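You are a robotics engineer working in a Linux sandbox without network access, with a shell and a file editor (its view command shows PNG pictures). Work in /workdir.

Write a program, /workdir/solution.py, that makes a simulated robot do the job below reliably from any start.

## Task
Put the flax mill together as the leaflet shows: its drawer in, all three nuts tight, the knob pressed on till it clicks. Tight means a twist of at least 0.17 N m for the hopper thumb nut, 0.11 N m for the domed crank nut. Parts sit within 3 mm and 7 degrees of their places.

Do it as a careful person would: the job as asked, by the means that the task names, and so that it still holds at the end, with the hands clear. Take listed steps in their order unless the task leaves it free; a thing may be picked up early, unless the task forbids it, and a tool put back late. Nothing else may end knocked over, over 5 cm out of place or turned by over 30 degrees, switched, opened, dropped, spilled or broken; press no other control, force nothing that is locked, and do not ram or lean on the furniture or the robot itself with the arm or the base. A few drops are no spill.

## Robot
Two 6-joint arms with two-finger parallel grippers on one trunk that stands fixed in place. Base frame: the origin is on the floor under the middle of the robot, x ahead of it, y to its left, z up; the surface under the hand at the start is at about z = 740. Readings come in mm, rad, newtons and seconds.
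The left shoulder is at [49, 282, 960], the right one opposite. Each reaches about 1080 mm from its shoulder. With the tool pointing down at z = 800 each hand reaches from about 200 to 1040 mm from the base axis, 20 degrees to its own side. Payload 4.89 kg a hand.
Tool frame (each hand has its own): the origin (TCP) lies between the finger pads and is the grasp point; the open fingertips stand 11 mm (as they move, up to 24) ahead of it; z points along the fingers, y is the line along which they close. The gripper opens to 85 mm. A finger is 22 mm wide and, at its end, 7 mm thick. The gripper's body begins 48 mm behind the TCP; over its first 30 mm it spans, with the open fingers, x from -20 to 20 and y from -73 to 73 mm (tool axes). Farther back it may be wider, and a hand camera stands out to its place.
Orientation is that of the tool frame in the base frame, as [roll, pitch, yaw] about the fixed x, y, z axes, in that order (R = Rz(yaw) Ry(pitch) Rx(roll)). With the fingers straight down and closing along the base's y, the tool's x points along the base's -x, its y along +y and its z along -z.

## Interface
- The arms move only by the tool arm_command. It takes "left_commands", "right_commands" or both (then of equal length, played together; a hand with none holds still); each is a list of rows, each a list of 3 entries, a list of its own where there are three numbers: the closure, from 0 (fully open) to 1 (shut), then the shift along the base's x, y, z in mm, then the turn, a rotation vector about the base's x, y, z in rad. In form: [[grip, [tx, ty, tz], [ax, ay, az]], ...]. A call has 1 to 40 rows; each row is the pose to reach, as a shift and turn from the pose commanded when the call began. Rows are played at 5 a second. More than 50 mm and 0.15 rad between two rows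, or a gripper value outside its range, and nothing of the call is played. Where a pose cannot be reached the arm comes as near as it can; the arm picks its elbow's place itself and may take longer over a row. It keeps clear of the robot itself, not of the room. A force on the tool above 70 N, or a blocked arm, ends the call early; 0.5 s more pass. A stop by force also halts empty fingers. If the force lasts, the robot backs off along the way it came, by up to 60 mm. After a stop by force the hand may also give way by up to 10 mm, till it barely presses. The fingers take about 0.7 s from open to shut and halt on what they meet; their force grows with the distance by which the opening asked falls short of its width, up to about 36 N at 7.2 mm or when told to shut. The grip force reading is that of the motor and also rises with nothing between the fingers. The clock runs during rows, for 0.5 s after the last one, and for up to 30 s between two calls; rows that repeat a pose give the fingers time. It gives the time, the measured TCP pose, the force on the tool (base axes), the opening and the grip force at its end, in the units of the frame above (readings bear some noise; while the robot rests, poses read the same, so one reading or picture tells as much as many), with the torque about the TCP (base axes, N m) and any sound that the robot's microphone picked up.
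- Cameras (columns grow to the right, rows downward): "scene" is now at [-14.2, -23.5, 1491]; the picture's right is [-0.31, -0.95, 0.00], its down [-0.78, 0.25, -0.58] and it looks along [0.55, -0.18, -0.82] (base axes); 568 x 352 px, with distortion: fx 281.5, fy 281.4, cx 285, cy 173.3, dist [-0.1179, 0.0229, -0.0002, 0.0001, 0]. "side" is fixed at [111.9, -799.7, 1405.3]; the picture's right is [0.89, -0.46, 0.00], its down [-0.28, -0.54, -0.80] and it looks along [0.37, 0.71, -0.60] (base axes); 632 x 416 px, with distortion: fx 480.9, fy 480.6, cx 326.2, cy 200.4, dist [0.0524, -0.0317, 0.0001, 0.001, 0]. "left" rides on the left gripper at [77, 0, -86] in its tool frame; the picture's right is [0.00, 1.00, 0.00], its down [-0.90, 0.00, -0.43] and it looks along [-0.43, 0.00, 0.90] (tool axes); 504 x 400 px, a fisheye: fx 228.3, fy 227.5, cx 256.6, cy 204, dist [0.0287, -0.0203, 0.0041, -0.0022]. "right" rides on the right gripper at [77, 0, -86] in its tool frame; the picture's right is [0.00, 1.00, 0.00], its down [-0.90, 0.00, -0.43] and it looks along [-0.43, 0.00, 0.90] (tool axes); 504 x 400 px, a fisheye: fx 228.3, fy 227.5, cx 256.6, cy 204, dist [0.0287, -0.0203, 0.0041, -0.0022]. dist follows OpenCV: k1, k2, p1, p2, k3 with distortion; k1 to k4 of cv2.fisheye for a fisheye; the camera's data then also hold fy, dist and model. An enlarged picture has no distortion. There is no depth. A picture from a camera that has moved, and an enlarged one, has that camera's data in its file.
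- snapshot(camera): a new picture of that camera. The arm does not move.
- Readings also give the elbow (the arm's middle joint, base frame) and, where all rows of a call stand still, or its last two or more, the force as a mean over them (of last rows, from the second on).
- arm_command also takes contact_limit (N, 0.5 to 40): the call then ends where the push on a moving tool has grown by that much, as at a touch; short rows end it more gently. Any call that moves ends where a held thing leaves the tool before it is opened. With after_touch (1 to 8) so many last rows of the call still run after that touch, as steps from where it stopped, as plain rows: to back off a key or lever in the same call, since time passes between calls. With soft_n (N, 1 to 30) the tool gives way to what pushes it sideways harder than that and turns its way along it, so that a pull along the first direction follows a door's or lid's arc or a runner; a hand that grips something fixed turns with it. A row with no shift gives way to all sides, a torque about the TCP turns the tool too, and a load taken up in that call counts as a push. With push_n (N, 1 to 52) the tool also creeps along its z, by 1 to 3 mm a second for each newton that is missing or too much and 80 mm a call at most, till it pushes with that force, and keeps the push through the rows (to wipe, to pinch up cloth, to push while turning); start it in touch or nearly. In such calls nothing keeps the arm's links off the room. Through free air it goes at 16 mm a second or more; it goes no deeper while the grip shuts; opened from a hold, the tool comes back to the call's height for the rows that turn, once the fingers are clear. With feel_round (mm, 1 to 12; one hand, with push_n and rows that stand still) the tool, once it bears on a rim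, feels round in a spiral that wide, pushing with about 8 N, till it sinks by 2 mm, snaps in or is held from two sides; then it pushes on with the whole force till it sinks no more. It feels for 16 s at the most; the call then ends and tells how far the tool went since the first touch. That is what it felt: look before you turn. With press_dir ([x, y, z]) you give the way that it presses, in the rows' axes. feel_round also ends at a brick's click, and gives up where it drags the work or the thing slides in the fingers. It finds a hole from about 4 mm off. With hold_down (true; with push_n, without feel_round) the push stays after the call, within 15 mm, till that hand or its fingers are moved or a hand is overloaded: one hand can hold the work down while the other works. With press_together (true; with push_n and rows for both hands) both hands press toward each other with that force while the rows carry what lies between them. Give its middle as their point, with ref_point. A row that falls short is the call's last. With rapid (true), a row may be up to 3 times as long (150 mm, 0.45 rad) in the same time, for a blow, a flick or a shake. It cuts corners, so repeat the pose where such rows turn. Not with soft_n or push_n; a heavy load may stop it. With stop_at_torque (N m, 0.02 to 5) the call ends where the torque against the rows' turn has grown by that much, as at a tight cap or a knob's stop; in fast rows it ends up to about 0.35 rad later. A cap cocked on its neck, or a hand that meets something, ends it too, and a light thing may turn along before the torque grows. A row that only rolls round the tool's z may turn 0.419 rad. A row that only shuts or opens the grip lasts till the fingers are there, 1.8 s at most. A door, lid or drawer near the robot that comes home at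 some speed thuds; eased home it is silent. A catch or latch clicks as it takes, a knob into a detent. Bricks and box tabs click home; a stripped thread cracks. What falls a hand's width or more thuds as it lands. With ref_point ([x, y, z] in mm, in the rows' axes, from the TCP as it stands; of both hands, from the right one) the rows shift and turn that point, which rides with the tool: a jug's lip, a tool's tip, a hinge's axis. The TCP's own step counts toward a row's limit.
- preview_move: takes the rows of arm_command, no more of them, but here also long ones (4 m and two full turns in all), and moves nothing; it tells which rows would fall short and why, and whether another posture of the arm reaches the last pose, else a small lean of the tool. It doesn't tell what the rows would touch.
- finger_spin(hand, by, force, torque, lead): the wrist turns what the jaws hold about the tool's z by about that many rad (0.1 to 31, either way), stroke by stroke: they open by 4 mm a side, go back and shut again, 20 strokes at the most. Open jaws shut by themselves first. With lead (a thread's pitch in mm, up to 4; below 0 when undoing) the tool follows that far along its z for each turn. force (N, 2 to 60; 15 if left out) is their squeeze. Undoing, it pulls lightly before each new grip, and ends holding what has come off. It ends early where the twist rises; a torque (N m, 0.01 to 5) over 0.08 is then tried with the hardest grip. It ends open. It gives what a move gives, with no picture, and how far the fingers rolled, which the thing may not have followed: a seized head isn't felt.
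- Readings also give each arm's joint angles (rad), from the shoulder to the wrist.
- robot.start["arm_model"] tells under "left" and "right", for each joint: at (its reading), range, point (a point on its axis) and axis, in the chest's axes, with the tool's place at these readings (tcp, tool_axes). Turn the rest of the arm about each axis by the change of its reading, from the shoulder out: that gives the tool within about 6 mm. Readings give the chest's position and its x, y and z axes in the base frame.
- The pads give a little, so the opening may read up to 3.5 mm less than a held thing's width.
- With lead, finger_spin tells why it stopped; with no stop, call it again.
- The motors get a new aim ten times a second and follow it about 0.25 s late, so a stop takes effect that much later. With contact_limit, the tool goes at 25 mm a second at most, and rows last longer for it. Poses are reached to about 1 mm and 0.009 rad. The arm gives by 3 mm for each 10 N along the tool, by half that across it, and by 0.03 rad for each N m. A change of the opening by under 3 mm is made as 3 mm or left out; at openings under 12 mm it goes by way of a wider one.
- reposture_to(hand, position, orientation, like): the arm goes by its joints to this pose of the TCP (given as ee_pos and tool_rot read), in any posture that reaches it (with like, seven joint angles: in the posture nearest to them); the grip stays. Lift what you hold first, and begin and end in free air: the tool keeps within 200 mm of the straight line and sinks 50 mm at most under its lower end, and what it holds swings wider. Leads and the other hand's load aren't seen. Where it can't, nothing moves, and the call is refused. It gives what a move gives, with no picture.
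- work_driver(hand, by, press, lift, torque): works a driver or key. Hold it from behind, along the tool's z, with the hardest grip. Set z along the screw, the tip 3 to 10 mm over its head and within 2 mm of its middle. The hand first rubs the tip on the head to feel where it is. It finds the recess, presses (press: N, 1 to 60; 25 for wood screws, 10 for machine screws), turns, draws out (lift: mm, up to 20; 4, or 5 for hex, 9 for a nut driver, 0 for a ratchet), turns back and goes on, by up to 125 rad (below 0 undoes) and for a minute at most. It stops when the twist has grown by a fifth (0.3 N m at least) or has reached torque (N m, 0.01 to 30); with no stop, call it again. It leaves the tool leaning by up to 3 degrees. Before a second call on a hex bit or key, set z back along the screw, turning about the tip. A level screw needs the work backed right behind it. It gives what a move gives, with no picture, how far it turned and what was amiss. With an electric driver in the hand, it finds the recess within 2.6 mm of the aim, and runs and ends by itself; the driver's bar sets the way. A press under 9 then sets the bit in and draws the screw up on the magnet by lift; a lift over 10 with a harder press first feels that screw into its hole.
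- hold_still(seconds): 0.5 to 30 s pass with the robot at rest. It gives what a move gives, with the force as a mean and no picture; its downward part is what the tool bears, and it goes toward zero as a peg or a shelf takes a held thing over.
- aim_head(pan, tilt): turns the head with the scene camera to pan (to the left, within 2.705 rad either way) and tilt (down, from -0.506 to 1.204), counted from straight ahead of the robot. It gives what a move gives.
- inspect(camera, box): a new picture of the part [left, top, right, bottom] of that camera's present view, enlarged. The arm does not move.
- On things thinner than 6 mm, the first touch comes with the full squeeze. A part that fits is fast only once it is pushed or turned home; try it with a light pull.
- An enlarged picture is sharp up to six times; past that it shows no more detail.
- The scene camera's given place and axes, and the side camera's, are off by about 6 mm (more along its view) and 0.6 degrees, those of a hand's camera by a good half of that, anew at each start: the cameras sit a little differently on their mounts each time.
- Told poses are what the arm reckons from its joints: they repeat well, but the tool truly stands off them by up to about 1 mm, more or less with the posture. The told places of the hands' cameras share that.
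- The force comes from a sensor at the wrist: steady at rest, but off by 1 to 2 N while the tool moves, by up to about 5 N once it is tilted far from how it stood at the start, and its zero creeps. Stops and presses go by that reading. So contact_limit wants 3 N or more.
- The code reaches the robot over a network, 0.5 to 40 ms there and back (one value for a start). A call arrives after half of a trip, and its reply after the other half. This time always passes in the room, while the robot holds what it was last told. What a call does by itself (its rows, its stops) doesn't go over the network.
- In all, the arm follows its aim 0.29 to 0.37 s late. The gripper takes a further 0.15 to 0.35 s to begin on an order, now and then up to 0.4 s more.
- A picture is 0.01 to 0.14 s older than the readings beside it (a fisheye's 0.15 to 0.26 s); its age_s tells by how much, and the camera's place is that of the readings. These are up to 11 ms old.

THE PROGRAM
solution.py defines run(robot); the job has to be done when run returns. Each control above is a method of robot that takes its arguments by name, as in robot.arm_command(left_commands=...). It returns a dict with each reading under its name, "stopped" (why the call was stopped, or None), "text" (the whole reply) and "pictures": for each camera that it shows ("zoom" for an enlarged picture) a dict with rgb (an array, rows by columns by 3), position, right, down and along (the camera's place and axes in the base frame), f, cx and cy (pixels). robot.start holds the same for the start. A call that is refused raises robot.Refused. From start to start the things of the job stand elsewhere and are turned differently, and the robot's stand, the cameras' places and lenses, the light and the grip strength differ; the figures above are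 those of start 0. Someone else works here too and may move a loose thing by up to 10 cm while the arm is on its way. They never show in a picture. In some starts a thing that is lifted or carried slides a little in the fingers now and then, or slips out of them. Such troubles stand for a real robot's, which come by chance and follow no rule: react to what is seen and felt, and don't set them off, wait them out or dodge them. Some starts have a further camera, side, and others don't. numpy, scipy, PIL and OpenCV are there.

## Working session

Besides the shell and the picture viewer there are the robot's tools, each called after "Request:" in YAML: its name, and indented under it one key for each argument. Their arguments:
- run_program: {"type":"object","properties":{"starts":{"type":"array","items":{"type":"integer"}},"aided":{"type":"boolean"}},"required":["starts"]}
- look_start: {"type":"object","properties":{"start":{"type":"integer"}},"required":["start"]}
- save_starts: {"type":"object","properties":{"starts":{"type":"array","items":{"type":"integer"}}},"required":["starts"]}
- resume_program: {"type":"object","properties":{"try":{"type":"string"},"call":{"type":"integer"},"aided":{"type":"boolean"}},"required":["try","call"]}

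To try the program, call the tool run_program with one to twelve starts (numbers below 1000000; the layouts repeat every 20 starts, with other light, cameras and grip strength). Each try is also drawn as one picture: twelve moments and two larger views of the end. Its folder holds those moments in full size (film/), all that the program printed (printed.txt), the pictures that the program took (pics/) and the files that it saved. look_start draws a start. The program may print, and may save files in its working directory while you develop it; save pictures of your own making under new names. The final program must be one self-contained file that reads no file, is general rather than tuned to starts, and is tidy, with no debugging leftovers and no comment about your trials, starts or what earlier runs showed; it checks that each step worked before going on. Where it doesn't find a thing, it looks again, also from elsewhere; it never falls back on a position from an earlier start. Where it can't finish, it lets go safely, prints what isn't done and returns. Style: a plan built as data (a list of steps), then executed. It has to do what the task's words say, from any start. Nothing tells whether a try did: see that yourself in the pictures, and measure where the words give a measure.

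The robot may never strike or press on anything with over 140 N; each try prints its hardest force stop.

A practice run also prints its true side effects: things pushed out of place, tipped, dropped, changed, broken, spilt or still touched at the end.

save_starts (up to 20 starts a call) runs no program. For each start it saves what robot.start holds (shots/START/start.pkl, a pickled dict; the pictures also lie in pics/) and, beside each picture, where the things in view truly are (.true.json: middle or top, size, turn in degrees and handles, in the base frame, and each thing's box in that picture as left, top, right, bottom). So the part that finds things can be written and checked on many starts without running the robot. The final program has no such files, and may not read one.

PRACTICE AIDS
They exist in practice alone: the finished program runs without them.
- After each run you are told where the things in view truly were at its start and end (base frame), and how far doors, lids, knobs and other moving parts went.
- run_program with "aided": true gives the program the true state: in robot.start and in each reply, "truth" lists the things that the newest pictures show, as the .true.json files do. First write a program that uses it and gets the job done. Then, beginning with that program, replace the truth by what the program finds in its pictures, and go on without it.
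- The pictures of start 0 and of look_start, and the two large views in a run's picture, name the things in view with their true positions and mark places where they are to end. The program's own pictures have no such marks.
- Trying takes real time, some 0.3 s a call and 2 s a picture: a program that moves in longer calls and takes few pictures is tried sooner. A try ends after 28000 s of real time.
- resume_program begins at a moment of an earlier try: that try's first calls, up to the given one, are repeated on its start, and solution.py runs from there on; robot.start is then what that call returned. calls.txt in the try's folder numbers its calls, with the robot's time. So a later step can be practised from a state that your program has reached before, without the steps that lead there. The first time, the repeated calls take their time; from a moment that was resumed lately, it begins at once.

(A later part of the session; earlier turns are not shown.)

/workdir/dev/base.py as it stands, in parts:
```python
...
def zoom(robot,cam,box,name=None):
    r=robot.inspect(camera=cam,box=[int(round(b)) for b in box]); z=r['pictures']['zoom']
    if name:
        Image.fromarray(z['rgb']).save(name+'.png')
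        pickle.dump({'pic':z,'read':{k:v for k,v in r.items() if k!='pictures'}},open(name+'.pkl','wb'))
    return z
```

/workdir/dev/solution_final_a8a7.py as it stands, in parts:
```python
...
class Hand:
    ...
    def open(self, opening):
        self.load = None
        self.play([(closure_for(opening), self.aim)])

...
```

Request:
run_program:
  starts: [1059,1060,1061,1062,1063,1064,1065,1066,1067,1068,1069,1070]

```text
start 1059: the program ran to its end; ended at 977 s after 620 calls; force stops 0; side effects: none; picture: runs/057_start1059/film.png
truly, at the start (base frame, mm): mill body middle [365.0, 181.0, 789.0], turned 172.0 degrees; burr ring middle [606.0, 64.0, 751.0], turned -58.0 degrees; burr spindle middle [440.0, 32.0, 792.0], turned -147.0 degrees; mill hopper middle [520.0, 323.0, 766.0], turned -89.0 degrees; flanged bush middle [461.0, -109.0, 751.0], turned -79.0 degrees; hopper cover middle [365.0, -217.0, 744.0], turned -125.0 degrees; spacer collar middle [593.0, -128.0, 745.0], turned 59.0 degrees; mill crank middle [333.0, 17.0, 752.0], turned 103.0 degrees; meal drawer middle [389.0, 323.0, 761.0], turned 109.0 degrees; hopper thumb nut middle [418.0, -127.0, 747.0], turned -19.0 degrees; hopper thumb nut middle [593.0, -236.0, 747.0], turned -122.0 degrees; domed crank nut middle [488.0, -37.0, 749.0], turned -146.0 degrees; crank knob middle [519.0, 47.0, 756.0], turned -99.0 degrees; leaflet middle [808.0, 11.0, 873.0], turned -89.0 degrees
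truly, at the end (base frame, mm): mill body middle [363.0, 173.0, 789.0], turned 172.0 degrees; burr ring middle [363.0, 172.0, 819.0], turned -7.0 degrees; burr spindle middle [362.0, 172.0, 861.0], turned 173.0 degrees; mill hopper middle [363.0, 172.0, 846.0], turned 172.0 degrees; flanged bush middle [362.0, 172.0, 872.0], turned -69.0 degrees; hopper cover middle [363.0, 172.0, 876.0], turned -149.0 degrees; spacer collar middle [362.0, 172.0, 888.0], turned 92.0 degrees; mill crank middle [325.0, 177.0, 902.0], turned 173.0 degrees; meal drawer middle [366.0, 192.0, 773.0], turned 172.0 degrees; hopper thumb nut middle [429.0, 163.0, 833.0], turned -11.0 degrees; hopper thumb nut middle [298.0, 182.0, 833.0], turned -93.0 degrees; domed crank nut middle [361.0, 172.0, 911.0], turned -161.0 degrees; crank knob middle [289.0, 181.0, 912.0], turned -104.0 degrees
Done: find the parts.
Done: start the drawer in its slot.
Trying to push the drawer home: the drawer is not home yet.
Done: push the drawer home.
Done: seat the burr ring.
Trying to stand the spindle in the ring: the spindle has left the fingers.
Done: stand the spindle in the ring.
Done: put the hopper on.
Done: start the first thumb nut.
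Done: tighten the first thumb nut.
Done: start the second thumb nut.
Done: tighten the second thumb nut.
Done: put the flanged bush in.
Done: put the cover on.
Done: put the spacer collar on.
Done: put the crank on.
Done: start the domed nut.
Done: tighten the domed nut.
Done: set the knob on its pin.
Done: swing the crank to where the leaflet shows it.
Done: press the knob till it clicks.
Done: level the crank.
Done: take the hands away.

start 1060: the program ran to its end; ended at 858 s after 512 calls; force stops 0; side effects: none; picture: runs/057_start1060/film.png
truly, at the start (base frame, mm): mill body middle [581.0, -113.0, 789.0], turned 111.0 degrees; burr ring middle [439.0, -99.0, 751.0], turned 149.0 degrees; burr spindle middle [714.0, 132.0, 792.0], turned 139.0 degrees; mill hopper middle [624.0, 77.0, 766.0], turned -89.0 degrees; flanged bush middle [409.0, -244.0, 751.0], turned -62.0 degrees; hopper cover middle [449.0, -457.0, 744.0], turned -62.0 degrees; spacer collar middle [401.0, 0.0, 745.0], turned 43.0 degrees; mill crank middle [639.0, -257.0, 752.0], turned -149.0 degrees; meal drawer middle [482.0, 165.0, 761.0], turned -62.0 degrees; hopper thumb nut middle [518.0, 19.0, 747.0], turned -58.0 degrees; hopper thumb nut middle [551.0, -262.0, 747.0], turned -152.0 degrees; domed crank nut middle [489.0, -349.0, 749.0], turned -130.0 degrees; crank knob middle [677.0, -381.0, 756.0], turned 52.0 degrees; leaflet middle [864.0, -155.0, 873.0], turned -90.0 degrees
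truly, at the end (base frame, mm): mill body middle [577.0, -114.0, 789.0], turned 111.0 degrees; burr ring middle [577.0, -114.0, 819.0], turned 114.0 degrees; burr spindle middle [577.0, -115.0, 860.0], turned 110.0 degrees; mill hopper middle [578.0, -115.0, 846.0], turned -69.0 degrees; flanged bush middle [577.0, -115.0, 871.0], turned -60.0 degrees; hopper cover middle [577.0, -115.0, 876.0], turned -26.0 degrees; spacer collar middle [577.0, -115.0, 888.0], turned 15.0 degrees; mill crank middle [564.0, -80.0, 903.0], turned 110.0 degrees; meal drawer middle [595.0, -107.0, 773.0], turned 111.0 degrees; hopper thumb nut middle [601.0, -176.0, 833.0], turned 145.0 degrees; hopper thumb nut middle [553.0, -53.0, 833.0], turned -153.0 degrees; domed crank nut middle [577.0, -115.0, 911.0], turned 76.0 degrees; crank knob middle [552.0, -46.0, 914.0], turned 90.0 degrees
Done: find the parts.
Done: start the drawer in its slot.
Done: push the drawer home.
Done: seat the burr ring.
Done: stand the spindle in the ring.
Done: put the hopper on.
Done: start the first thumb nut.
Done: tighten the first thumb nut.
Done: start the second thumb nut.
Done: tighten the second thumb nut.
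Done: put the flanged bush in.
Done: put the cover on.
Done: put the spacer collar on.
Done: put the crank on.
Done: start the domed nut.
Done: tighten the domed nut.
Done: set the knob on its pin.
Done: swing the crank to where the leaflet shows it.
Done: press the knob till it clicks.
Done: level the crank.
Done: take the hands away.

start 1061: the program ran to its end; ended at 1165 s after 864 calls; force stops 0; side effects: none; picture: runs/057_start1061/film.png
truly, at the start (base frame, mm): mill body middle [515.0, 80.0, 789.0], turned -29.0 degrees; burr ring middle [670.0, 185.0, 751.0], turned -139.0 degrees; burr spindle middle [336.0, 88.0, 792.0], turned -121.0 degrees; mill hopper middle [617.0, 332.0, 766.0], turned -65.0 degrees; flanged bush middle [668.0, -143.0, 751.0], turned -117.0 degrees; hopper cover middle [380.0, -94.0, 744.0], turned 114.0 degrees; spacer collar middle [526.0, -264.0, 745.0], turned -103.0 degrees; mill crank middle [549.0, -68.0, 752.0], turned 175.0 degrees; meal drawer middle [439.0, 302.0, 761.0], turned 94.0 degrees; hopper thumb nut middle [674.0, -29.0, 747.0], turned -19.0 degrees; hopper thumb nut middle [664.0, -97.0, 747.0], turned 57.0 degrees; domed crank nut middle [463.0, -85.0, 749.0], turned -130.0 degrees; crank knob middle [480.0, -143.0, 756.0], turned 58.0 degrees; leaflet middle [842.0, 40.0, 873.0], turned -88.0 degrees
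truly, at the end (base frame, mm): mill body middle [515.0, 81.0, 789.0], turned -29.0 degrees; burr ring middle [514.0, 80.0, 819.0], turned 151.0 degrees; burr spindle middle [483.0, 82.0, 857.0], turned -127.0 degrees; mill hopper middle [617.0, 332.0, 766.0], turned -65.0 degrees; flanged bush middle [668.0, -143.0, 751.0], turned -117.0 degrees; hopper cover middle [380.0, -94.0, 744.0], turned 114.0 degrees; spacer collar middle [526.0, -264.0, 745.0], turned -103.0 degrees; mill crank middle [549.0, -68.0, 752.0], turned 175.0 degrees; meal drawer middle [506.0, 63.0, 773.0], turned -29.0 degrees; hopper thumb nut middle [674.0, -29.0, 747.0], turned -19.0 degrees; hopper thumb nut middle [664.0, -97.0, 747.0], turned 57.0 degrees; domed crank nut middle [420.0, -160.0, 749.0], turned -128.0 degrees; crank knob middle [480.0, -143.0, 756.0], turned 58.0 degrees; orange ring cup middle [390.0, -770.0, 754.0], turned -90.0 degrees; pink ring cup middle [495.0, -770.0, 754.0], turned -90.0 degrees
Done: find the parts.
Done: start the drawer in its slot.
Done: push the drawer home.
Done: seat the burr ring.
Trying to stand the spindle in the ring: the spindle is not to be seen in its place.
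Trying to stand the spindle in the ring: the spindle is not where it was.
Trying to stand the spindle in the ring: the spindle is not where it was.
Trying to stand the spindle in the ring: the spindle is not to be seen.
Trying to stand the spindle in the ring: the spindle is not to be seen.
Trying to stand the spindle in the ring: there is no room for the fingers at the spindle.
Trying to stand the spindle in the ring: there is no room for the fingers at the spindle.
Trying to stand the spindle in the ring: the spindle is not to be seen.
Trying to stand the spindle in the ring: the spindle is not to be seen.
Not done: stand the spindle in the ring; put the hopper on; start the first thumb nut; tighten the first thumb nut; start the second thumb nut; tighten the second thumb nut; put the flanged bush in; put the cover on; put the spacer collar on; put the crank on; start the domed nut; tighten the domed nut; set the knob on its pin; swing the crank to where the leaflet shows it; press the knob till it clicks; level the crank; take the hands away.

start 1062: the program ran to its end; ended at 970 s after 649 calls; force stops 0; side effects: none; picture: runs/057_start1062/film.png
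truly, at the start (base frame, mm): mill body middle [542.0, -43.0, 789.0], turned -101.0 degrees; burr ring middle [342.0, 68.0, 751.0], turned 4.0 degrees; burr spindle middle [323.0, 243.0, 792.0], turned -47.0 degrees; mill hopper middle [558.0, 248.0, 766.0], turned 116.0 degrees; flanged bush middle [370.0, -117.0, 751.0], turned 85.0 degrees; hopper cover middle [592.0, -298.0, 744.0], turned -55.0 degrees; spacer collar middle [416.0, 120.0, 745.0], turned 174.0 degrees; mill crank middle [333.0, -293.0, 752.0], turned 96.0 degrees; meal drawer middle [403.0, 237.0, 761.0], turned 179.0 degrees; hopper thumb nut middle [391.0, -234.0, 747.0], turned 118.0 degrees; hopper thumb nut middle [382.0, -393.0, 747.0], turned 95.0 degrees; domed crank nut middle [361.0, -38.0, 749.0], turned -177.0 degrees; crank knob middle [407.0, -2.0, 756.0], turned -78.0 degrees; leaflet middle [767.0, -179.0, 873.0], turned -93.0 degrees
truly, at the end (base frame, mm): mill body middle [556.0, -46.0, 789.0], turned -101.0 degrees; burr ring middle [555.0, -45.0, 819.0], turned -102.0 degrees; burr spindle middle [555.0, -46.0, 861.0], turned 81.0 degrees; mill hopper middle [555.0, -46.0, 846.0], turned 79.0 degrees; flanged bush middle [555.0, -46.0, 872.0], turned 98.0 degrees; hopper cover middle [555.0, -46.0, 876.0], turned -39.0 degrees; spacer collar middle [555.0, -47.0, 888.0], turned 157.0 degrees; mill crank middle [549.0, -83.0, 902.0], turned -99.0 degrees; meal drawer middle [536.0, -42.0, 773.0], turned -100.0 degrees; hopper thumb nut middle [544.0, -111.0, 833.0], turned 8.0 degrees; hopper thumb nut middle [568.0, 19.0, 833.0], turned -166.0 degrees; domed crank nut middle [555.0, -47.0, 912.0], turned 176.0 degrees; crank knob middle [544.0, -120.0, 912.0],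 turned -131.0 degrees
Done: find the parts.
Trying to start the drawer in its slot: the knob has left the fingers.
Done: start the drawer in its slot.
Trying to push the drawer home: the drawer is not home yet.
Done: push the drawer home.
Done: seat the burr ring.
Done: stand the spindle in the ring.
Done: put the hopper on.
Done: start the first thumb nut.
Done: tighten the first thumb nut.
Done: start the second thumb nut.
Done: tighten the second thumb nut.
Done: put the flanged bush in.
Done: put the cover on.
Done: put the spacer collar on.
Done: put the crank on.
Done: start the domed nut.
Done: tighten the domed nut.
Done: set the knob on its pin.
Done: swing the crank to where the leaflet shows it.
Done: press the knob till it clicks.
Done: level the crank.
Done: take the hands away.

start 1063: the program ran to its end; ended at 828 s after 492 calls; force stops 0; side effects: none; picture: runs/057_start1063/film.png
truly, at the start (base frame, mm): mill body middle [584.0, -66.0, 789.0], turned -98.0 degrees; burr ring middle [377.0, -25.0, 751.0], turned -154.0 degrees; burr spindle middle [679.0, -52.0, 792.0], turned 14.0 degrees; mill hopper middle [616.0, 140.0, 766.0], turned -110.0 degrees; flanged bush middle [504.0, -216.0, 751.0], turned 20.0 degrees; hopper cover middle [388.0, -147.0, 744.0], turned -82.0 degrees; spacer collar middle [513.0, -338.0, 745.0], turned 176.0 degrees; mill crank middle [381.0, -348.0, 752.0], turned 85.0 degrees; meal drawer middle [460.0, 212.0, 761.0], turned -176.0 degrees; hopper thumb nut middle [679.0, -178.0, 747.0], turned 75.0 degrees; hopper thumb nut middle [623.0, -258.0, 747.0], turned 70.0 degrees; domed crank nut middle [545.0, -233.0, 749.0], turned 1.0 degrees; crank knob middle [596.0, -311.0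, 756.0], turned 165.0 degrees; leaflet middle [850.0, -72.0, 873.0], turned -87.0 degrees
truly, at the end (base frame, mm): mill body middle [582.0, -66.0, 789.0], turned -97.0 degrees; burr ring middle [582.0, -66.0, 819.0], turned -98.0 degrees; burr spindle middle [582.0, -66.0, 861.0], turned 174.0 degrees; mill hopper middle [583.0, -66.0, 846.0], turned -98.0 degrees; flanged bush middle [582.0, -66.0, 871.0], turned 27.0 degrees; hopper cover middle [583.0, -66.0, 876.0], turned -90.0 degrees; spacer collar middle [582.0, -67.0, 888.0], turned -152.0 degrees; mill crank middle [578.0, -104.0, 902.0], turned -96.0 degrees; meal drawer middle [563.0, -63.0, 773.0], turned -97.0 degrees; hopper thumb nut middle [574.0, -131.0, 833.0], turned -15.0 degrees; hopper thumb nut middle [591.0, -1.0, 833.0], turned -38.0 degrees; domed crank nut middle [582.0, -67.0, 912.0], turned -58.0 degrees; crank knob middle [574.0, -140.0, 912.0], turned -159.0 degrees
Done: find the parts.
Done: start the drawer in its slot.
Done: push the drawer home.
Done: seat the burr ring.
Done: stand the spindle in the ring.
Done: put the hopper on.
Done: start the first thumb nut.
Done: tighten the first thumb nut.
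Done: start the second thumb nut.
Done: tighten the second thumb nut.
Done: put the flanged bush in.
Done: put the cover on.
Done: put the spacer collar on.
Done: put the crank on.
Done: start the domed nut.
Done: tighten the domed nut.
Done: set the knob on its pin.
Done: swing the crank to where the leaflet shows it.
Done: press the knob till it clicks.
Done: level the crank.
Done: take the hands away.

start 1064: the program ran to its end; ended at 992 s after 560 calls; force stops 0; side effects: none; picture: runs/057_start1064/film.png
truly, at the start (base frame, mm): mill body middle [499.0, -182.0, 789.0], turned -173.0 degrees; burr ring middle [271.0, 37.0, 751.0], turned 92.0 degrees; burr spindle middle [331.0, 264.0, 792.0], turned 44.0 degrees; mill hopper middle [461.0, 294.0, 766.0], turned -130.0 degrees; flanged bush middle [330.0, -165.0, 751.0], turned 112.0 degrees; hopper cover middle [252.0, -78.0, 744.0], turned 170.0 degrees; spacer collar middle [279.0, 105.0, 745.0], turned -167.0 degrees; mill crank middle [320.0, -52.0, 752.0], turned -78.0 degrees; meal drawer middle [537.0, 56.0, 761.0], turned 109.0 degrees; hopper thumb nut middle [335.0, -300.0, 747.0], turned 101.0 degrees; hopper thumb nut middle [568.0, -297.0, 747.0], turned -41.0 degrees; domed crank nut middle [519.0, -28.0, 749.0], turned -71.0 degrees; crank knob middle [420.0, 34.0, 756.0], turned 9.0 degrees; leaflet middle [739.0, -28.0, 873.0], turned -95.0 degrees
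truly, at the end (base frame, mm): mill body middle [498.0, -182.0, 789.0], turned -173.0 degrees; burr ring middle [499.0, -182.0, 819.0], turned 5.0 degrees; burr spindle middle [499.0, -182.0, 860.0], turned 98.0 degrees; mill hopper middle [499.0, -182.0, 846.0], turned -173.0 degrees; flanged bush middle [499.0, -182.0, 872.0], turned 115.0 degrees; hopper cover middle [499.0, -182.0, 876.0], turned 147.0 degrees; spacer collar middle [498.0, -182.0, 888.0], turned 178.0 degrees; mill crank middle [462.0, -187.0, 903.0], turned -172.0 degrees; meal drawer middle [496.0, -162.0, 773.0], turned -173.0 degrees; hopper thumb nut middle [564.0, -174.0, 833.0], turned 108.0 degrees; hopper thumb nut middle [433.0, -190.0, 833.0], turned -89.0 degrees; domed crank nut middle [498.0, -182.0, 911.0], turned -140.0 degrees; crank knob middle [426.0, -192.0, 913.0], turned -16.0 degrees
Done: find the parts.
Done: start the drawer in its slot.
Done: push the drawer home.
Trying to seat the burr ring: the ring is not where it was.
Done: seat the burr ring.
Done: stand the spindle in the ring.
Done: put the hopper on.
Done: start the first thumb nut.
Done: tighten the first thumb nut.
Done: start the second thumb nut.
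Done: tighten the second thumb nut.
Done: put the flanged bush in.
Done: put the cover on.
Done: put the spacer collar on.
Done: put the crank on.
Done: start the domed nut.
Done: tighten the domed nut.
Done: set the knob on its pin.
Done: swing the crank to where the leaflet shows it.
Done: press the knob till it clicks.
Done: level the crank.
Done: take the hands away.

start 1065: the program ran to its end; ended at 929 s after 561 calls; force stops 0; side effects: none; picture: runs/057_start1065/film.png
truly, at the start (base frame, mm): mill body middle [323.0, -27.0, 789.0], turned 155.0 degrees; burr ring middle [247.0, 317.0, 751.0], turned -12.0 degrees; burr spindle middle [406.0, 326.0, 792.0], turned 88.0 degrees; mill hopper middle [501.0, 284.0, 766.0], turned 87.0 degrees; flanged bush middle [242.0, -311.0, 751.0], turned 17.0 degrees; hopper cover middle [390.0, -227.0, 744.0], turned -29.0 degrees; spacer collar middle [453.0, 80.0, 745.0], turned 9.0 degrees; mill crank middle [473.0, -32.0, 752.0], turned 61.0 degrees; meal drawer middle [282.0, 170.0, 761.0], turned -171.0 degrees; hopper thumb nut middle [289.0, -270.0, 747.0], turned 104.0 degrees; hopper thumb nut middle [550.0, -196.0, 747.0], turned -49.0 degrees; domed crank nut middle [550.0, -71.0, 749.0], turned -52.0 degrees; crank knob middle [455.0, -139.0, 756.0], turned 135.0 degrees; leaflet middle [723.0, 121.0, 873.0], turned -99.0 degrees
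truly, at the end (base frame, mm): mill body middle [323.0, -28.0, 789.0], turned 155.0 degrees; burr ring middle [323.0, -27.0, 819.0], turned 154.0 degrees; burr spindle middle [322.0, -27.0, 861.0], turned 64.0 degrees; mill hopper middle [323.0, -28.0, 846.0], turned -25.0 degrees; flanged bush middle [322.0, -27.0, 872.0], turned 146.0 degrees; hopper cover middle [323.0, -27.0, 876.0], turned 5.0 degrees; spacer collar middle [322.0, -27.0, 888.0], turned -6.0 degrees; mill crank middle [288.0, -10.0, 902.0], turned 155.0 degrees; meal drawer middle [331.0, -9.0, 773.0], turned 155.0 degrees; hopper thumb nut middle [263.0, 0.0, 833.0], turned 72.0 degrees; hopper thumb nut middle [383.0, -55.0, 833.0], turned -84.0 degrees; domed crank nut middle [321.0, -26.0, 911.0], turned 175.0 degrees; crank knob middle [255.0, 6.0, 912.0], turned 170.0 degrees
Done: find the parts.
Done: start the drawer in its slot.
Done: push the drawer home.
Done: seat the burr ring.
Done: stand the spindle in the ring.
Done: put the hopper on.
Done: start the first thumb nut.
Done: tighten the first thumb nut.
Done: start the second thumb nut.
Done: tighten the second thumb nut.
Done: put the flanged bush in.
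Done: put the cover on.
Done: put the spacer collar on.
Done: put the crank on.
Done: start the domed nut.
Done: tighten the domed nut.
Done: set the knob on its pin.
Done: swing the crank to where the leaflet shows it.
Done: press the knob till it clicks.
Done: level the crank.
Done: take the hands away.

start 1066: the program ran to its end; ended at 1451 s after 927 calls; force stops 0; side effects: none; picture: runs/057_start1066/film.png
truly, at the start (base frame, mm): mill body middle [538.0, -86.0, 789.0], turned 11.0 degrees; burr ring middle [313.0, -123.0, 751.0], turned 76.0 degrees; burr spindle middle [397.0, -164.0, 792.0], turned -65.0 degrees; mill hopper middle [633.0, 191.0, 766.0], turned -97.0 degrees; flanged bush middle [403.0, -86.0, 751.0], turned 132.0 degrees; hopper cover middle [544.0, -341.0, 744.0], turned 157.0 degrees; spacer collar middle [407.0, -224.0, 745.0], turned -70.0 degrees; mill crank middle [689.0, -294.0, 752.0], turned -64.0 degrees; meal drawer middle [380.0, 320.0, 761.0], turned 105.0 degrees; hopper thumb nut middle [282.0, -194.0, 747.0], turned -25.0 degrees; hopper thumb nut middle [488.0, -438.0, 747.0], turned -144.0 degrees; domed crank nut middle [431.0, -306.0, 749.0], turned -124.0 degrees; crank knob middle [343.0, -56.0, 756.0], turned -155.0 degrees; leaflet middle [812.0, 5.0, 873.0], turned -88.0 degrees
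truly, at the end (base frame, mm): mill body middle [538.0, -85.0, 789.0], turned 11.0 degrees; burr ring middle [538.0, -85.0, 819.0], turned 9.0 degrees; burr spindle middle [539.0, -85.0, 860.0], turned -167.0 degrees; mill hopper middle [538.0, -86.0, 846.0], turned -169.0 degrees; flanged bush middle [539.0, -85.0, 872.0], turned 126.0 degrees; hopper cover middle [538.0, -85.0, 876.0], turned -177.0 degrees; spacer collar middle [539.0, -85.0, 888.0], turned -74.0 degrees; mill crank middle [575.0, -77.0, 903.0], turned 13.0 degrees; meal drawer middle [542.0, -104.0, 773.0], turned 11.0 degrees; hopper thumb nut middle [473.0, -98.0, 833.0], turned -43.0 degrees; hopper thumb nut middle [603.0, -72.0, 833.0], turned -104.0 degrees; domed crank nut middle [540.0, -85.0, 911.0], turned -64.0 degrees; crank knob middle [611.0, -69.0, 913.0], turned -156.0 degrees
Done: find the parts.
Done: start the drawer in its slot.
Done: push the drawer home.
Trying to seat the burr ring: the ring has left the fingers.
Trying to seat the burr ring: there is no room for the fingers at the ring.
Trying to seat the burr ring: there is no room for the fingers at the ring.
Trying to seat the burr ring: there is no room for the fingers at the ring.
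Trying to seat the burr ring: there is no room for the fingers at the ring.
Done: seat the burr ring.
Done: stand the spindle in the ring.
Trying to put the hopper on: the hopper has left the fingers.
Done: put the hopper on.
Done: start the first thumb nut.
Done: tighten the first thumb nut.
Done: start the second thumb nut.
Done: tighten the second thumb nut.
Done: put the flanged bush in.
Done: put the cover on.
Done: put the spacer collar on.
Done: put the crank on.
Done: start the domed nut.
Done: tighten the domed nut.
Done: set the knob on its pin.
Done: swing the crank to where the leaflet shows it.
Done: press the knob till it clicks.
Done: level the crank.
Done: take the hands away.

start 1067: the program ran to its end; ended at 1101 s after 690 calls; force stops 0; side effects: none; picture: runs/057_start1067/film.png
truly, at the start (base frame, mm): mill body middle [514.0, -50.0, 789.0], turned 95.0 degrees; burr ring middle [260.0, 188.0, 751.0], turned 162.0 degrees; burr spindle middle [369.0, 38.0, 792.0], turned -159.0 degrees; mill hopper middle [425.0, 181.0, 766.0], turned -99.0 degrees; flanged bush middle [363.0, -255.0, 751.0], turned -13.0 degrees; hopper cover middle [451.0, -302.0, 744.0], turned 7.0 degrees; spacer collar middle [254.0, -192.0, 745.0], turned 88.0 degrees; mill crank middle [548.0, 210.0, 752.0], turned -48.0 degrees; meal drawer middle [274.0, 366.0, 761.0], turned -175.0 degrees; hopper thumb nut middle [371.0, -151.0, 747.0], turned -29.0 degrees; hopper thumb nut middle [520.0, 137.0, 747.0], turned -15.0 degrees; domed crank nut middle [477.0, -176.0, 749.0], turned 35.0 degrees; crank knob middle [344.0, -17.0, 756.0], turned -156.0 degrees; leaflet middle [743.0, 63.0, 873.0], turned -91.0 degrees
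truly, at the end (base frame, mm): mill body middle [443.0, -59.0, 789.0], turned 96.0 degrees; burr ring middle [442.0, -60.0, 819.0], turned -85.0 degrees; burr spindle middle [443.0, -59.0, 860.0], turned -174.0 degrees; mill hopper middle [443.0, -59.0, 846.0], turned -84.0 degrees; flanged bush middle [443.0, -59.0, 872.0], turned 3.0 degrees; hopper cover middle [443.0, -59.0, 876.0], turned 43.0 degrees; spacer collar middle [443.0, -58.0, 888.0], turned 88.0 degrees; mill crank middle [438.0, -22.0, 903.0], turned 96.0 degrees; meal drawer middle [462.0, -57.0, 773.0], turned 96.0 degrees; hopper thumb nut middle [435.0, 6.0, 833.0], turned -117.0 degrees; hopper thumb nut middle [450.0, -125.0, 833.0], turned -22.0 degrees; domed crank nut middle [443.0, -58.0, 911.0], turned 97.0 degrees; crank knob middle [434.0, 15.0, 913.0], turned 169.0 degrees
Done: find the parts.
Done: start the drawer in its slot.
Done: push the drawer home.
Trying to seat the burr ring: the ring does not go down to its place.
Done: seat the burr ring.
Done: stand the spindle in the ring.
Done: put the hopper on.
Done: start the first thumb nut.
Done: tighten the first thumb nut.
Done: start the second thumb nut.
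Done: tighten the second thumb nut.
Done: put the flanged bush in.
Done: put the cover on.
Done: put the spacer collar on.
Done: put the crank on.
Done: start the domed nut.
Done: tighten the domed nut.
Done: set the knob on its pin.
Done: swing the crank to where the leaflet shows it.
Done: press the knob till it clicks.
Done: level the crank.
Done: take the hands away.

start 1068: the program ran to its end; ended at 1044 s after 620 calls; force stops 0; side effects: none; picture: runs/057_start1068/film.png
truly, at the start (base frame, mm): mill body middle [461.0, -45.0, 789.0], turned -88.0 degrees; burr ring middle [497.0, 94.0, 751.0], turned 173.0 degrees; burr spindle middle [437.0, -182.0, 792.0], turned 161.0 degrees; mill hopper middle [497.0, 253.0, 766.0], turned 93.0 degrees; flanged bush middle [505.0, -246.0, 751.0], turned -16.0 degrees; hopper cover middle [269.0, -111.0, 744.0], turned -143.0 degrees; spacer collar middle [578.0, -326.0, 745.0], turned 50.0 degrees; mill crank middle [261.0, -312.0, 752.0], turned -75.0 degrees; meal drawer middle [356.0, 173.0, 761.0], turned 14.0 degrees; hopper thumb nut middle [374.0, -104.0, 747.0], turned -52.0 degrees; hopper thumb nut middle [345.0, -51.0, 747.0], turned 34.0 degrees; domed crank nut middle [412.0, -278.0, 749.0], turned -1.0 degrees; crank knob middle [573.0, -122.0, 756.0], turned 153.0 degrees; leaflet middle [753.0, -44.0, 873.0], turned -92.0 degrees
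truly, at the end (base frame, mm): mill body middle [460.0, -45.0, 789.0], turned -87.0 degrees; burr ring middle [460.0, -45.0, 819.0], turned 94.0 degrees; burr spindle middle [460.0, -45.0, 861.0], turned 3.0 degrees; mill hopper middle [460.0, -45.0, 846.0], turned 93.0 degrees; flanged bush middle [460.0, -45.0, 871.0], turned 2.0 degrees; hopper cover middle [460.0, -45.0, 876.0], turned 159.0 degrees; spacer collar middle [460.0, -45.0, 888.0], turned 91.0 degrees; mill crank middle [462.0, -83.0, 903.0], turned -87.0 degrees; meal drawer middle [440.0, -45.0, 773.0], turned -87.0 degrees; hopper thumb nut middle [457.0, 21.0, 833.0], turned 166.0 degrees; hopper thumb nut middle [463.0, -111.0, 833.0], turned -62.0 degrees; domed crank nut middle [460.0, -46.0, 911.0], turned -49.0 degrees; crank knob middle [463.0, -119.0, 913.0], turned 170.0 degrees
Done: find the parts.
Done: start the drawer in its slot.
Done: push the drawer home.
Done: seat the burr ring.
Done: stand the spindle in the ring.
Trying to put the hopper on: the hopper is not where it was.
Done: put the hopper on.
Done: start the first thumb nut.
Done: tighten the first thumb nut.
Done: start the second thumb nut.
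Done: tighten the second thumb nut.
Done: put the flanged bush in.
Done: put the cover on.
Done: put the spacer collar on.
Done: put the crank on.
Done: start the domed nut.
Done: tighten the domed nut.
Done: set the knob on its pin.
Done: swing the crank to where the leaflet shows it.
Done: press the knob till it clicks.
Done: level the crank.
Done: take the hands away.

start 1069: the program ran to its end; ended at 827 s after 492 calls; force stops 0; side effects: none; picture: runs/057_start1069/film.png
truly, at the start (base frame, mm): mill body middle [707.0, -12.0, 789.0], turned -88.0 degrees; burr ring middle [762.0, 186.0, 751.0], turned -82.0 degrees; burr spindle middle [576.0, -246.0, 792.0], turned -12.0 degrees; mill hopper middle [773.0, 323.0, 766.0], turned -159.0 degrees; flanged bush middle [581.0, -138.0, 751.0], turned 132.0 degrees; hopper cover middle [590.0, 57.0, 744.0], turned 29.0 degrees; spacer collar middle [790.0, -205.0, 745.0], turned 95.0 degrees; mill crank middle [512.0, -329.0, 752.0], turned 147.0 degrees; meal drawer middle [581.0, 225.0, 761.0], turned -43.0 degrees; hopper thumb nut middle [627.0, -345.0, 747.0], turned -7.0 degrees; hopper thumb nut middle [501.0, 114.0, 747.0], turned 74.0 degrees; domed crank nut middle [589.0, -296.0, 749.0], turned -56.0 degrees; crank knob middle [803.0, 25.0, 756.0], turned 169.0 degrees
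truly, at the end (base frame, mm): mill body middle [706.0, -12.0, 789.0], turned -88.0 degrees; burr ring middle [706.0, -12.0, 819.0], turned -88.0 degrees; burr spindle middle [706.0, -13.0, 860.0], turned 92.0 degrees; mill hopper middle [706.0, -12.0, 846.0], turned 93.0 degrees; flanged bush middle [706.0, -13.0, 872.0], turned 137.0 degrees; hopper cover middle [706.0, -13.0, 876.0], turned 18.0 degrees; spacer collar middle [706.0, -13.0, 888.0], turned 123.0 degrees; mill crank middle [707.0, -50.0, 903.0], turned -88.0 degrees; meal drawer middle [687.0, -13.0, 773.0], turned -88.0 degrees; hopper thumb nut middle [709.0, -78.0, 833.0], turned -86.0 degrees; hopper thumb nut middle [704.0, 54.0, 833.0], turned -98.0 degrees; domed crank nut middle [706.0, -14.0, 911.0], turned -46.0 degrees; crank knob middle [708.0, -86.0, 913.0], turned 170.0 degrees
Done: find the parts.
Done: start the drawer in its slot.
Done: push the drawer home.
Done: seat the burr ring.
Done: stand the spindle in the ring.
Done: put the hopper on.
Done: start the first thumb nut.
Done: tighten the first thumb nut.
Done: start the second thumb nut.
Done: tighten the second thumb nut.
Done: put the flanged bush in.
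Done: put the cover on.
Done: put the spacer collar on.
Done: put the crank on.
Done: start the domed nut.
Done: tighten the domed nut.
Done: set the knob on its pin.
Done: swing the crank to where the leaflet shows it.
Done: press the knob till it clicks.
Done: level the crank.
Done: take the hands away.

start 1070: the program ran to its end; ended at 859 s after 511 calls; force stops 0; side effects: none; picture: runs/057_start1070/film.png
truly, at the start (base frame, mm): mill body middle [550.0, -42.0, 789.0], turned 39.0 degrees; burr ring middle [378.0, -29.0, 751.0], turned 179.0 degrees; burr spindle middle [389.0, 116.0, 792.0], turned 170.0 degrees; mill hopper middle [577.0, 218.0, 766.0], turned -77.0 degrees; flanged bush middle [664.0, -208.0, 751.0], turned 61.0 degrees; hopper cover middle [350.0, -114.0, 744.0], turned 0.0 degrees; spacer collar middle [453.0, -236.0, 745.0], turned 159.0 degrees; mill crank middle [328.0, 37.0, 752.0], turned -165.0 degrees; meal drawer middle [447.0, 293.0, 761.0], turned 105.0 degrees; hopper thumb nut middle [551.0, 89.0, 747.0], turned -162.0 degrees; hopper thumb nut middle [614.0, -171.0, 747.0], turned 169.0 degrees; domed crank nut middle [542.0, -232.0, 749.0], turned 1.0 degrees; crank knob middle [290.0, -44.0, 756.0], turned 37.0 degrees; leaflet middle [807.0, -120.0, 873.0], turned -93.0 degrees
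truly, at the end (base frame, mm): mill body middle [548.0, -41.0, 789.0], turned 39.0 degrees; burr ring middle [548.0, -41.0, 819.0], turned -142.0 degrees; burr spindle middle [549.0, -41.0, 861.0], turned 35.0 degrees; mill hopper middle [548.0, -41.0, 846.0], turned -141.0 degrees; flanged bush middle [548.0, -41.0, 872.0], turned 78.0 degrees; hopper cover middle [548.0, -41.0, 876.0], turned -6.0 degrees; spacer collar middle [549.0, -40.0, 888.0], turned 168.0 degrees; mill crank middle [579.0, -19.0, 903.0], turned 35.0 degrees; meal drawer middle [560.0, -56.0, 773.0], turned 39.0 degrees; hopper thumb nut middle [497.0, -82.0, 833.0], turned 137.0 degrees; hopper thumb nut middle [599.0, 0.0, 833.0], turned 73.0 degrees; domed crank nut middle [550.0, -40.0, 911.0], turned 71.0 degrees; crank knob middle [609.0, 2.0, 912.0], turned 64.0 degrees
Done: find the parts.
Done: start the drawer in its slot.
Done: push the drawer home.
Done: seat the burr ring.
Done: stand the spindle in the ring.
Done: put the hopper on.
Done: start the first thumb nut.
Done: tighten the first thumb nut.
Done: start the second thumb nut.
Done: tighten the second thumb nut.
Done: put the flanged bush in.
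Done: put the cover on.
Done: put the spacer collar on.
Done: put the crank on.
Done: start the domed nut.
Done: tighten the domed nut.
Done: set the knob on its pin.
Done: swing the crank to where the leaflet shows it.
Done: press the knob till it clicks.
Done: level the crank.
Done: take the hands away.
```

```bash
cd /workdir && ls runs/057_start1061 runs/057_start1061/pics | head -40; sed -n 120,215p runs/057_start1061/calls.txt | cut -c1-220
```

```text
runs/057_start1061:
calls.txt
film
film.png
pics
printed.txt
solution.py

runs/057_start1061/pics:
000_left.json
000_left.png
000_right.json
000_right.png
000_scene.json
000_scene.png
000_side.json
000_side.png
005_zoom.json
005_zoom.png
006_zoom.json
006_zoom.png
007_zoom.json
007_zoom.png
008_zoom.json
008_zoom.png
009_zoom.json
009_zoom.png
010_zoom.json
010_zoom.png
011_zoom.json
011_zoom.png
012_zoom.json
012_zoom.png
018_zoom.json
018_zoom.png
019_zoom.json
019_zoom.png
020_zoom.json
020_zoom.png
021_zoom.json
120 165.9 s arm_command
121 165.9 s inspect
122 166.3 s preview_move
123 168.8 s arm_command
124 170.3 s arm_command
125 171.3 s arm_command
126 171.3 s inspect
127 172.2 s preview_move
128 176.5 s arm_command
129 176.5 s inspect
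130 177.3 s preview_move
131 180.1 s arm_command
132 180.1 s inspect
133 181.1 s preview_move
134 183.4 s arm_command
135 184.9 s arm_command
136 185.0 s preview_move
137 187.9 s arm_command
138 187.9 s inspect
139 188.3 s preview_move
140 188.3 s preview_move
141 190.2 s arm_command
142 190.2 s inspect
143 190.9 s preview_move
144 190.9 s preview_move
145 194.8 s arm_command
146 194.8 s inspect
147 195.1 s preview_move
148 198.1 s arm_command
149 199.6 s arm_command
150 200.5 s arm_command
151 200.5 s inspect
152 201.3 s preview_move
153 205.2 s arm_command
154 205.3 s inspect
155 206.3 s preview_move
156 209.2 s arm_command
157 209.2 s inspect
158 210.0 s preview_move
159 211.7 s arm_command
160 211.7 s preview_move
161 229.0 s arm_command
162 229.1 s preview_move
163 230.1 s arm_command
164 234.4 s arm_command
165 235.0 s preview_move
166 236.9 s arm_command
167 236.9 s inspect
168 238.1 s preview_move
169 241.0 s arm_command
170 241.0 s inspect
171 241.8 s preview_move
172 243.8 s arm_command
173 243.9 s preview_move
174 261.2 s arm_command
175 261.2 s preview_move
176 262.2 s arm_command
177 266.5 s arm_command
178 267.1 s preview_move
179 269.2 s arm_command
180 269.3 s inspect
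181 270.4 s preview_move
182 273.3 s arm_command
183 273.3 s inspect
184 274.0 s preview_move
185 276.4 s arm_command
186 277.7 s arm_command
187 278.0 s preview_move
188 281.3 s arm_command
189 281.3 s inspect
190 281.6 s preview_move
191 285.7 s arm_command
192 285.7 s inspect
193 285.9 s preview_move
194 286.8 s arm_command
195 286.8 s preview_move
196 287.7 s arm_command
197 287.8 s preview_move
198 288.7 s arm_command
199 288.7 s preview_move
200 289.6 s arm_command
201 289.6 s preview_move
202 294.7 s arm_command
203 294.8 s preview_move
204 298.1 s arm_command
205 298.1 s inspect
206 298.1 s inspect
207 298.2 s inspect
208 298.2 s inspect
209 298.2 s inspect
210 298.3 s inspect
211 298.3 s inspect
212 298.3 s inspect
213 298.4 s preview_move
214 300.9 s arm_command
215 300.9 s preview_move
```

View /workdir/runs/057_start1061/film.png

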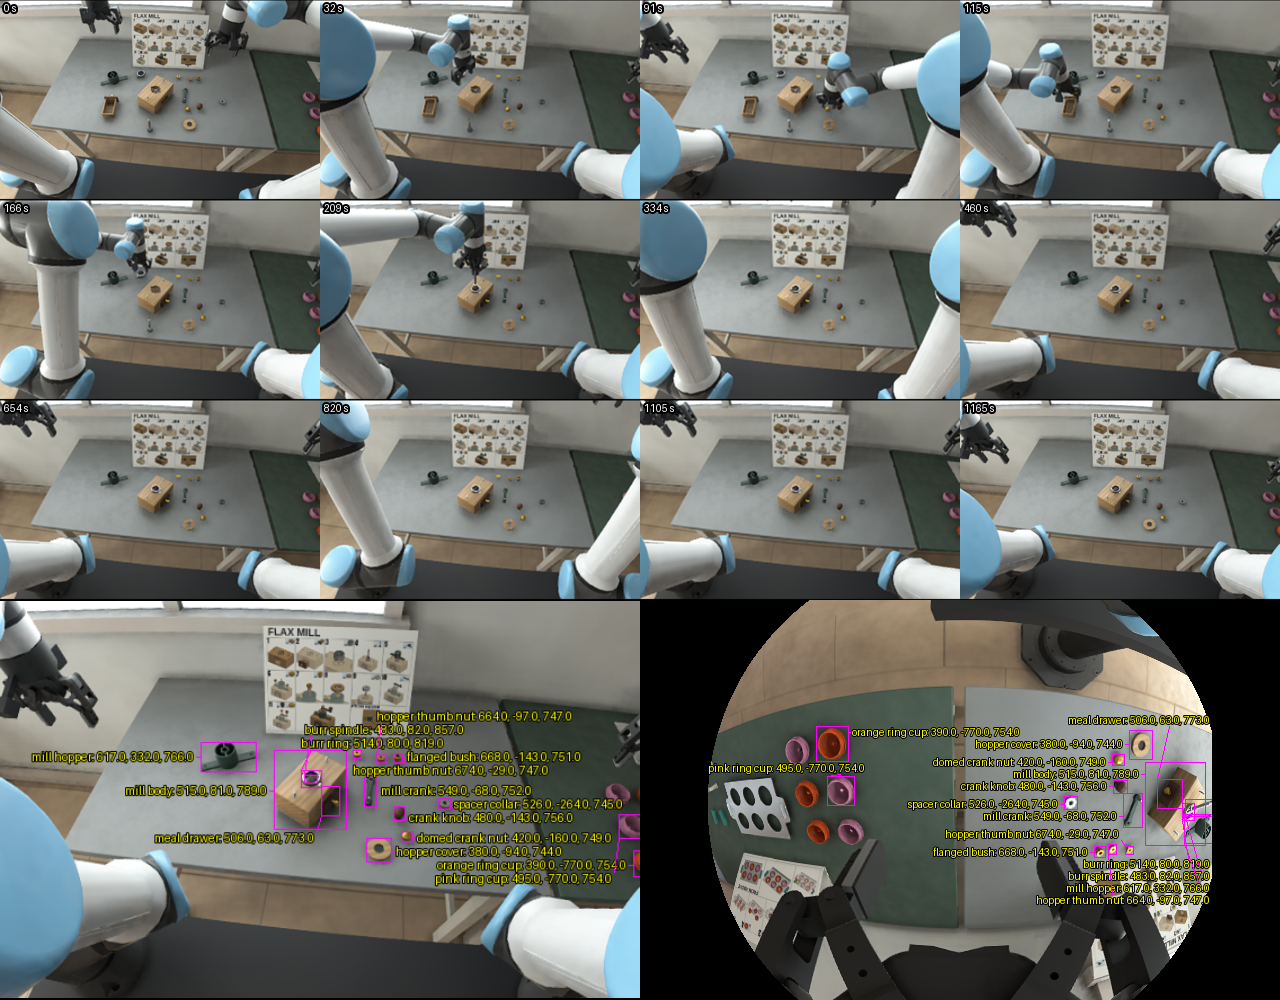

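```bash
cd /workdir && python3 - <<'EOF'
from PIL import Image, ImageDraw
ids=[142,146,151,154,157,167,170,180,183,189,192,138]
W=400
im=Image.new('RGB',(W*4,W*3))
for k,i in enumerate(ids):
    p=Image.open(f'runs/057_start1061/pics/{i:03d}_zoom.png').convert('RGB').resize((W,W))
    ImageDraw.Draw(p).text((5,5),str(i),fill=(255,255,0))
    im.paste(p,(k%4*W,k//4*W))
im.save('dev/m_1061.png')
EOF
cat runs/057_start1061/pics/157_zoom.json | head -50
```

```text
Traceback (most recent call last):
  File "<stdin>", line 6, in <module>
FileNotFoundError: [Errno 2] No such file or directory: 'runs/057_start1061/pics/142_zoom.png'
cat: runs/057_start1061/pics/157_zoom.json: No such file or directory
```

View /workdir/dev/m_1061.png

```text
The path /workdir/dev/m_1061.png does not exist. Please provide a valid path.
```

```bash
cd /workdir && ls runs/057_start1061/pics/*zoom.png | xargs -n1 basename | cut -c1-3 | tr '\n' ' '; echo; grep inspect runs/057_start1061/calls.txt | cut -d' ' -f1 | tr '\n' ' '; echo; head -30 runs/057_start1061/calls.txt | tr '\n' ';'
```

```text
005 006 007 008 009 010 011 012 018 019 020 021 022 023 024 025 031 035 038 042 048 052 055 059 063 067 093 098 104 108 113 132 136 141 146 150 153 160 164 168 174 177 181 192 195 207 210 217 220 234 235 236 237 238 239 240 241 246 247 248 249 250 251 252 253 259 262 265 268 282 283 284 285 286 287 288 289 294 295 296 297 298 299 300 301 307 308 309 310 311 312 313 314 319 320 321 322 323 324 325 326 332 333 334 335 336 337 338 339 344 345 346 347 348 349 350 351 357 360 363 366 380 381 382 383 384 385 386 387 392 393 394 395 396 397 398 399 404 405 406 407 408 409 410 411 417 418 419 420 421 422 423 424 430 431 432 433 434 435 436 437 442 443 444 445 446 447 448 449 455 458 471 472 473 474 475 476 477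 478 483 484 485 486 487 488 489 490 496 497 498 499 500 501 502 503 508 509 510 511 512 513 514 515 521 522 523 524 525 526 527 528 533 534 535 536 537 538 539 540 546 549 562 563 564 565 566 567 568 569 574 575 576 577 578 579 580 581 586 587 588 589 590 591 592 593 599 600 601 602 603 604 605 606 611 615 618 621 636 637 638 639 640 641 642 643 648 649 650 651 652 653 654 655 661 662 663 664 665 666 667 668 673 674 675 676 677 678 679 680 685 686 687 689 690 691 692 693 698 699 700 701 702 703 704 705 710 714 719 722 737 738 739 740 741 742 743 744 749 750 751 752 753 754 755 756 761 762 763 764 765 766 767 768 774 775 776 777 778 779 780 781 786 787 788 789 790 791 792 793 798 799 800 801 802 803 804 805 811 814 827 828 829 830 831 832 833 834 839 840 841 842 843 844 845 846 851 852 853 854 855 856 857 858 863 864 865 866 867 868 869 870 876 877 878 879 880 881 882 883 888 889 890 891 892 893 894 895 900 903 
5 6 7 8 9 10 11 12 17 18 19 20 21 22 23 24 29 32 35 38 43 46 49 52 55 58 80 84 89 92 97 113 117 121 126 129 132 138 142 146 151 154 157 167 170 180 183 189 192 205 206 207 208 209 210 211 212 217 218 219 220 221 222 223 224 229 232 235 238 251 252 253 254 255 256 257 258 263 264 265 266 267 268 269 270 275 276 277 278 279 280 281 282 287 288 289 290 291 292 293 294 299 300 301 302 303 304 305 306 311 312 313 314 315 316 317 318 323 326 329 332 345 346 347 348 349 350 351 352 357 358 359 360 361 362 363 364 369 370 371 372 373 374 375 376 381 382 383 384 385 386 387 388 393 394 395 396 397 398 399 400 405 406 407 408 409 410 411 412 417 420 433 434 435 436 437 438 439 440 445 446 447 448 449 450 451 452 457 458 459 460 461 462 463 464 469 470 471 472 473 474 475 476 481 482 483 484 485 486 487 488 493 494 495 496 497 498 499 500 505 508 521 522 523 524 525 526 527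 528 533 534 535 536 537 538 539 540 545 546 547 548 549 550 551 552 557 558 559 560 561 562 563 564 569 572 575 578 593 594 595 596 597 598 599 600 605 606 607 608 609 610 611 612 617 618 619 620 621 622 623 624 629 630 631 632 633 634 635 636 641 642 643 644 645 646 647 648 653 654 655 656 657 658 659 660 665 668 673 676 691 692 693 694 695 696 697 698 703 704 705 706 707 708 709 710 715 716 717 718 719 720 721 722 727 728 729 730 731 732 733 734 739 740 741 742 743 744 745 746 751 752 753 754 755 756 757 758 763 766 779 780 781 782 783 784 785 786 791 792 793 794 795 796 797 798 803 804 805 806 807 808 809 810 815 816 817 818 819 820 821 822 827 828 829 830 831 832 833 834 839 840 841 842 843 844 845 846 851 854 
1 0.0 s preview_move;2 2.3 s arm_command;3 2.4 s preview_move;4 4.5 s arm_command;5 4.5 s inspect;6 4.5 s inspect;7 4.6 s inspect;8 4.6 s inspect;9 4.7 s inspect;10 4.7 s inspect;11 4.7 s inspect;12 4.8 s inspect;13 4.8 s preview_move;14 7.3 s arm_command;15 7.3 s preview_move;16 9.8 s arm_command;17 9.8 s inspect;18 9.9 s inspect;19 9.9 s inspect;20 9.9 s inspect;21 10.0 s inspect;22 10.0 s inspect;23 10.1 s inspect;24 10.1 s inspect;25 17.3 s preview_move;26 20.0 s arm_command;27 20.0 s preview_move;28 21.9 s arm_command;29 21.9 s inspect;30 22.0 s preview_move;
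```

```bash
cd /workdir && python3 - <<'EOF'
from PIL import Image, ImageDraw
import glob
files=sorted(glob.glob('runs/057_start1061/pics/*zoom.png'))
calls=[int(l.split()[0]) for l in open('runs/057_start1061/calls.txt') if 'inspect' in l]
m=dict(zip(calls,files))
ids=[138,142,146,151,154,157,167,170,180,183,189,192]
W=400
im=Image.new('RGB',(W*4,W*3))
for k,i in enumerate(ids):
    p=Image.open(m[i]).convert('RGB').resize((W,W))
    ImageDraw.Draw(p).text((5,5),str(i)+' '+m[i][-12:],fill=(255,255,0))
    im.paste(p,(k%4*W,k//4*W))
im.save('dev/m_1061.png')
EOF
```

```text
(no output)
```

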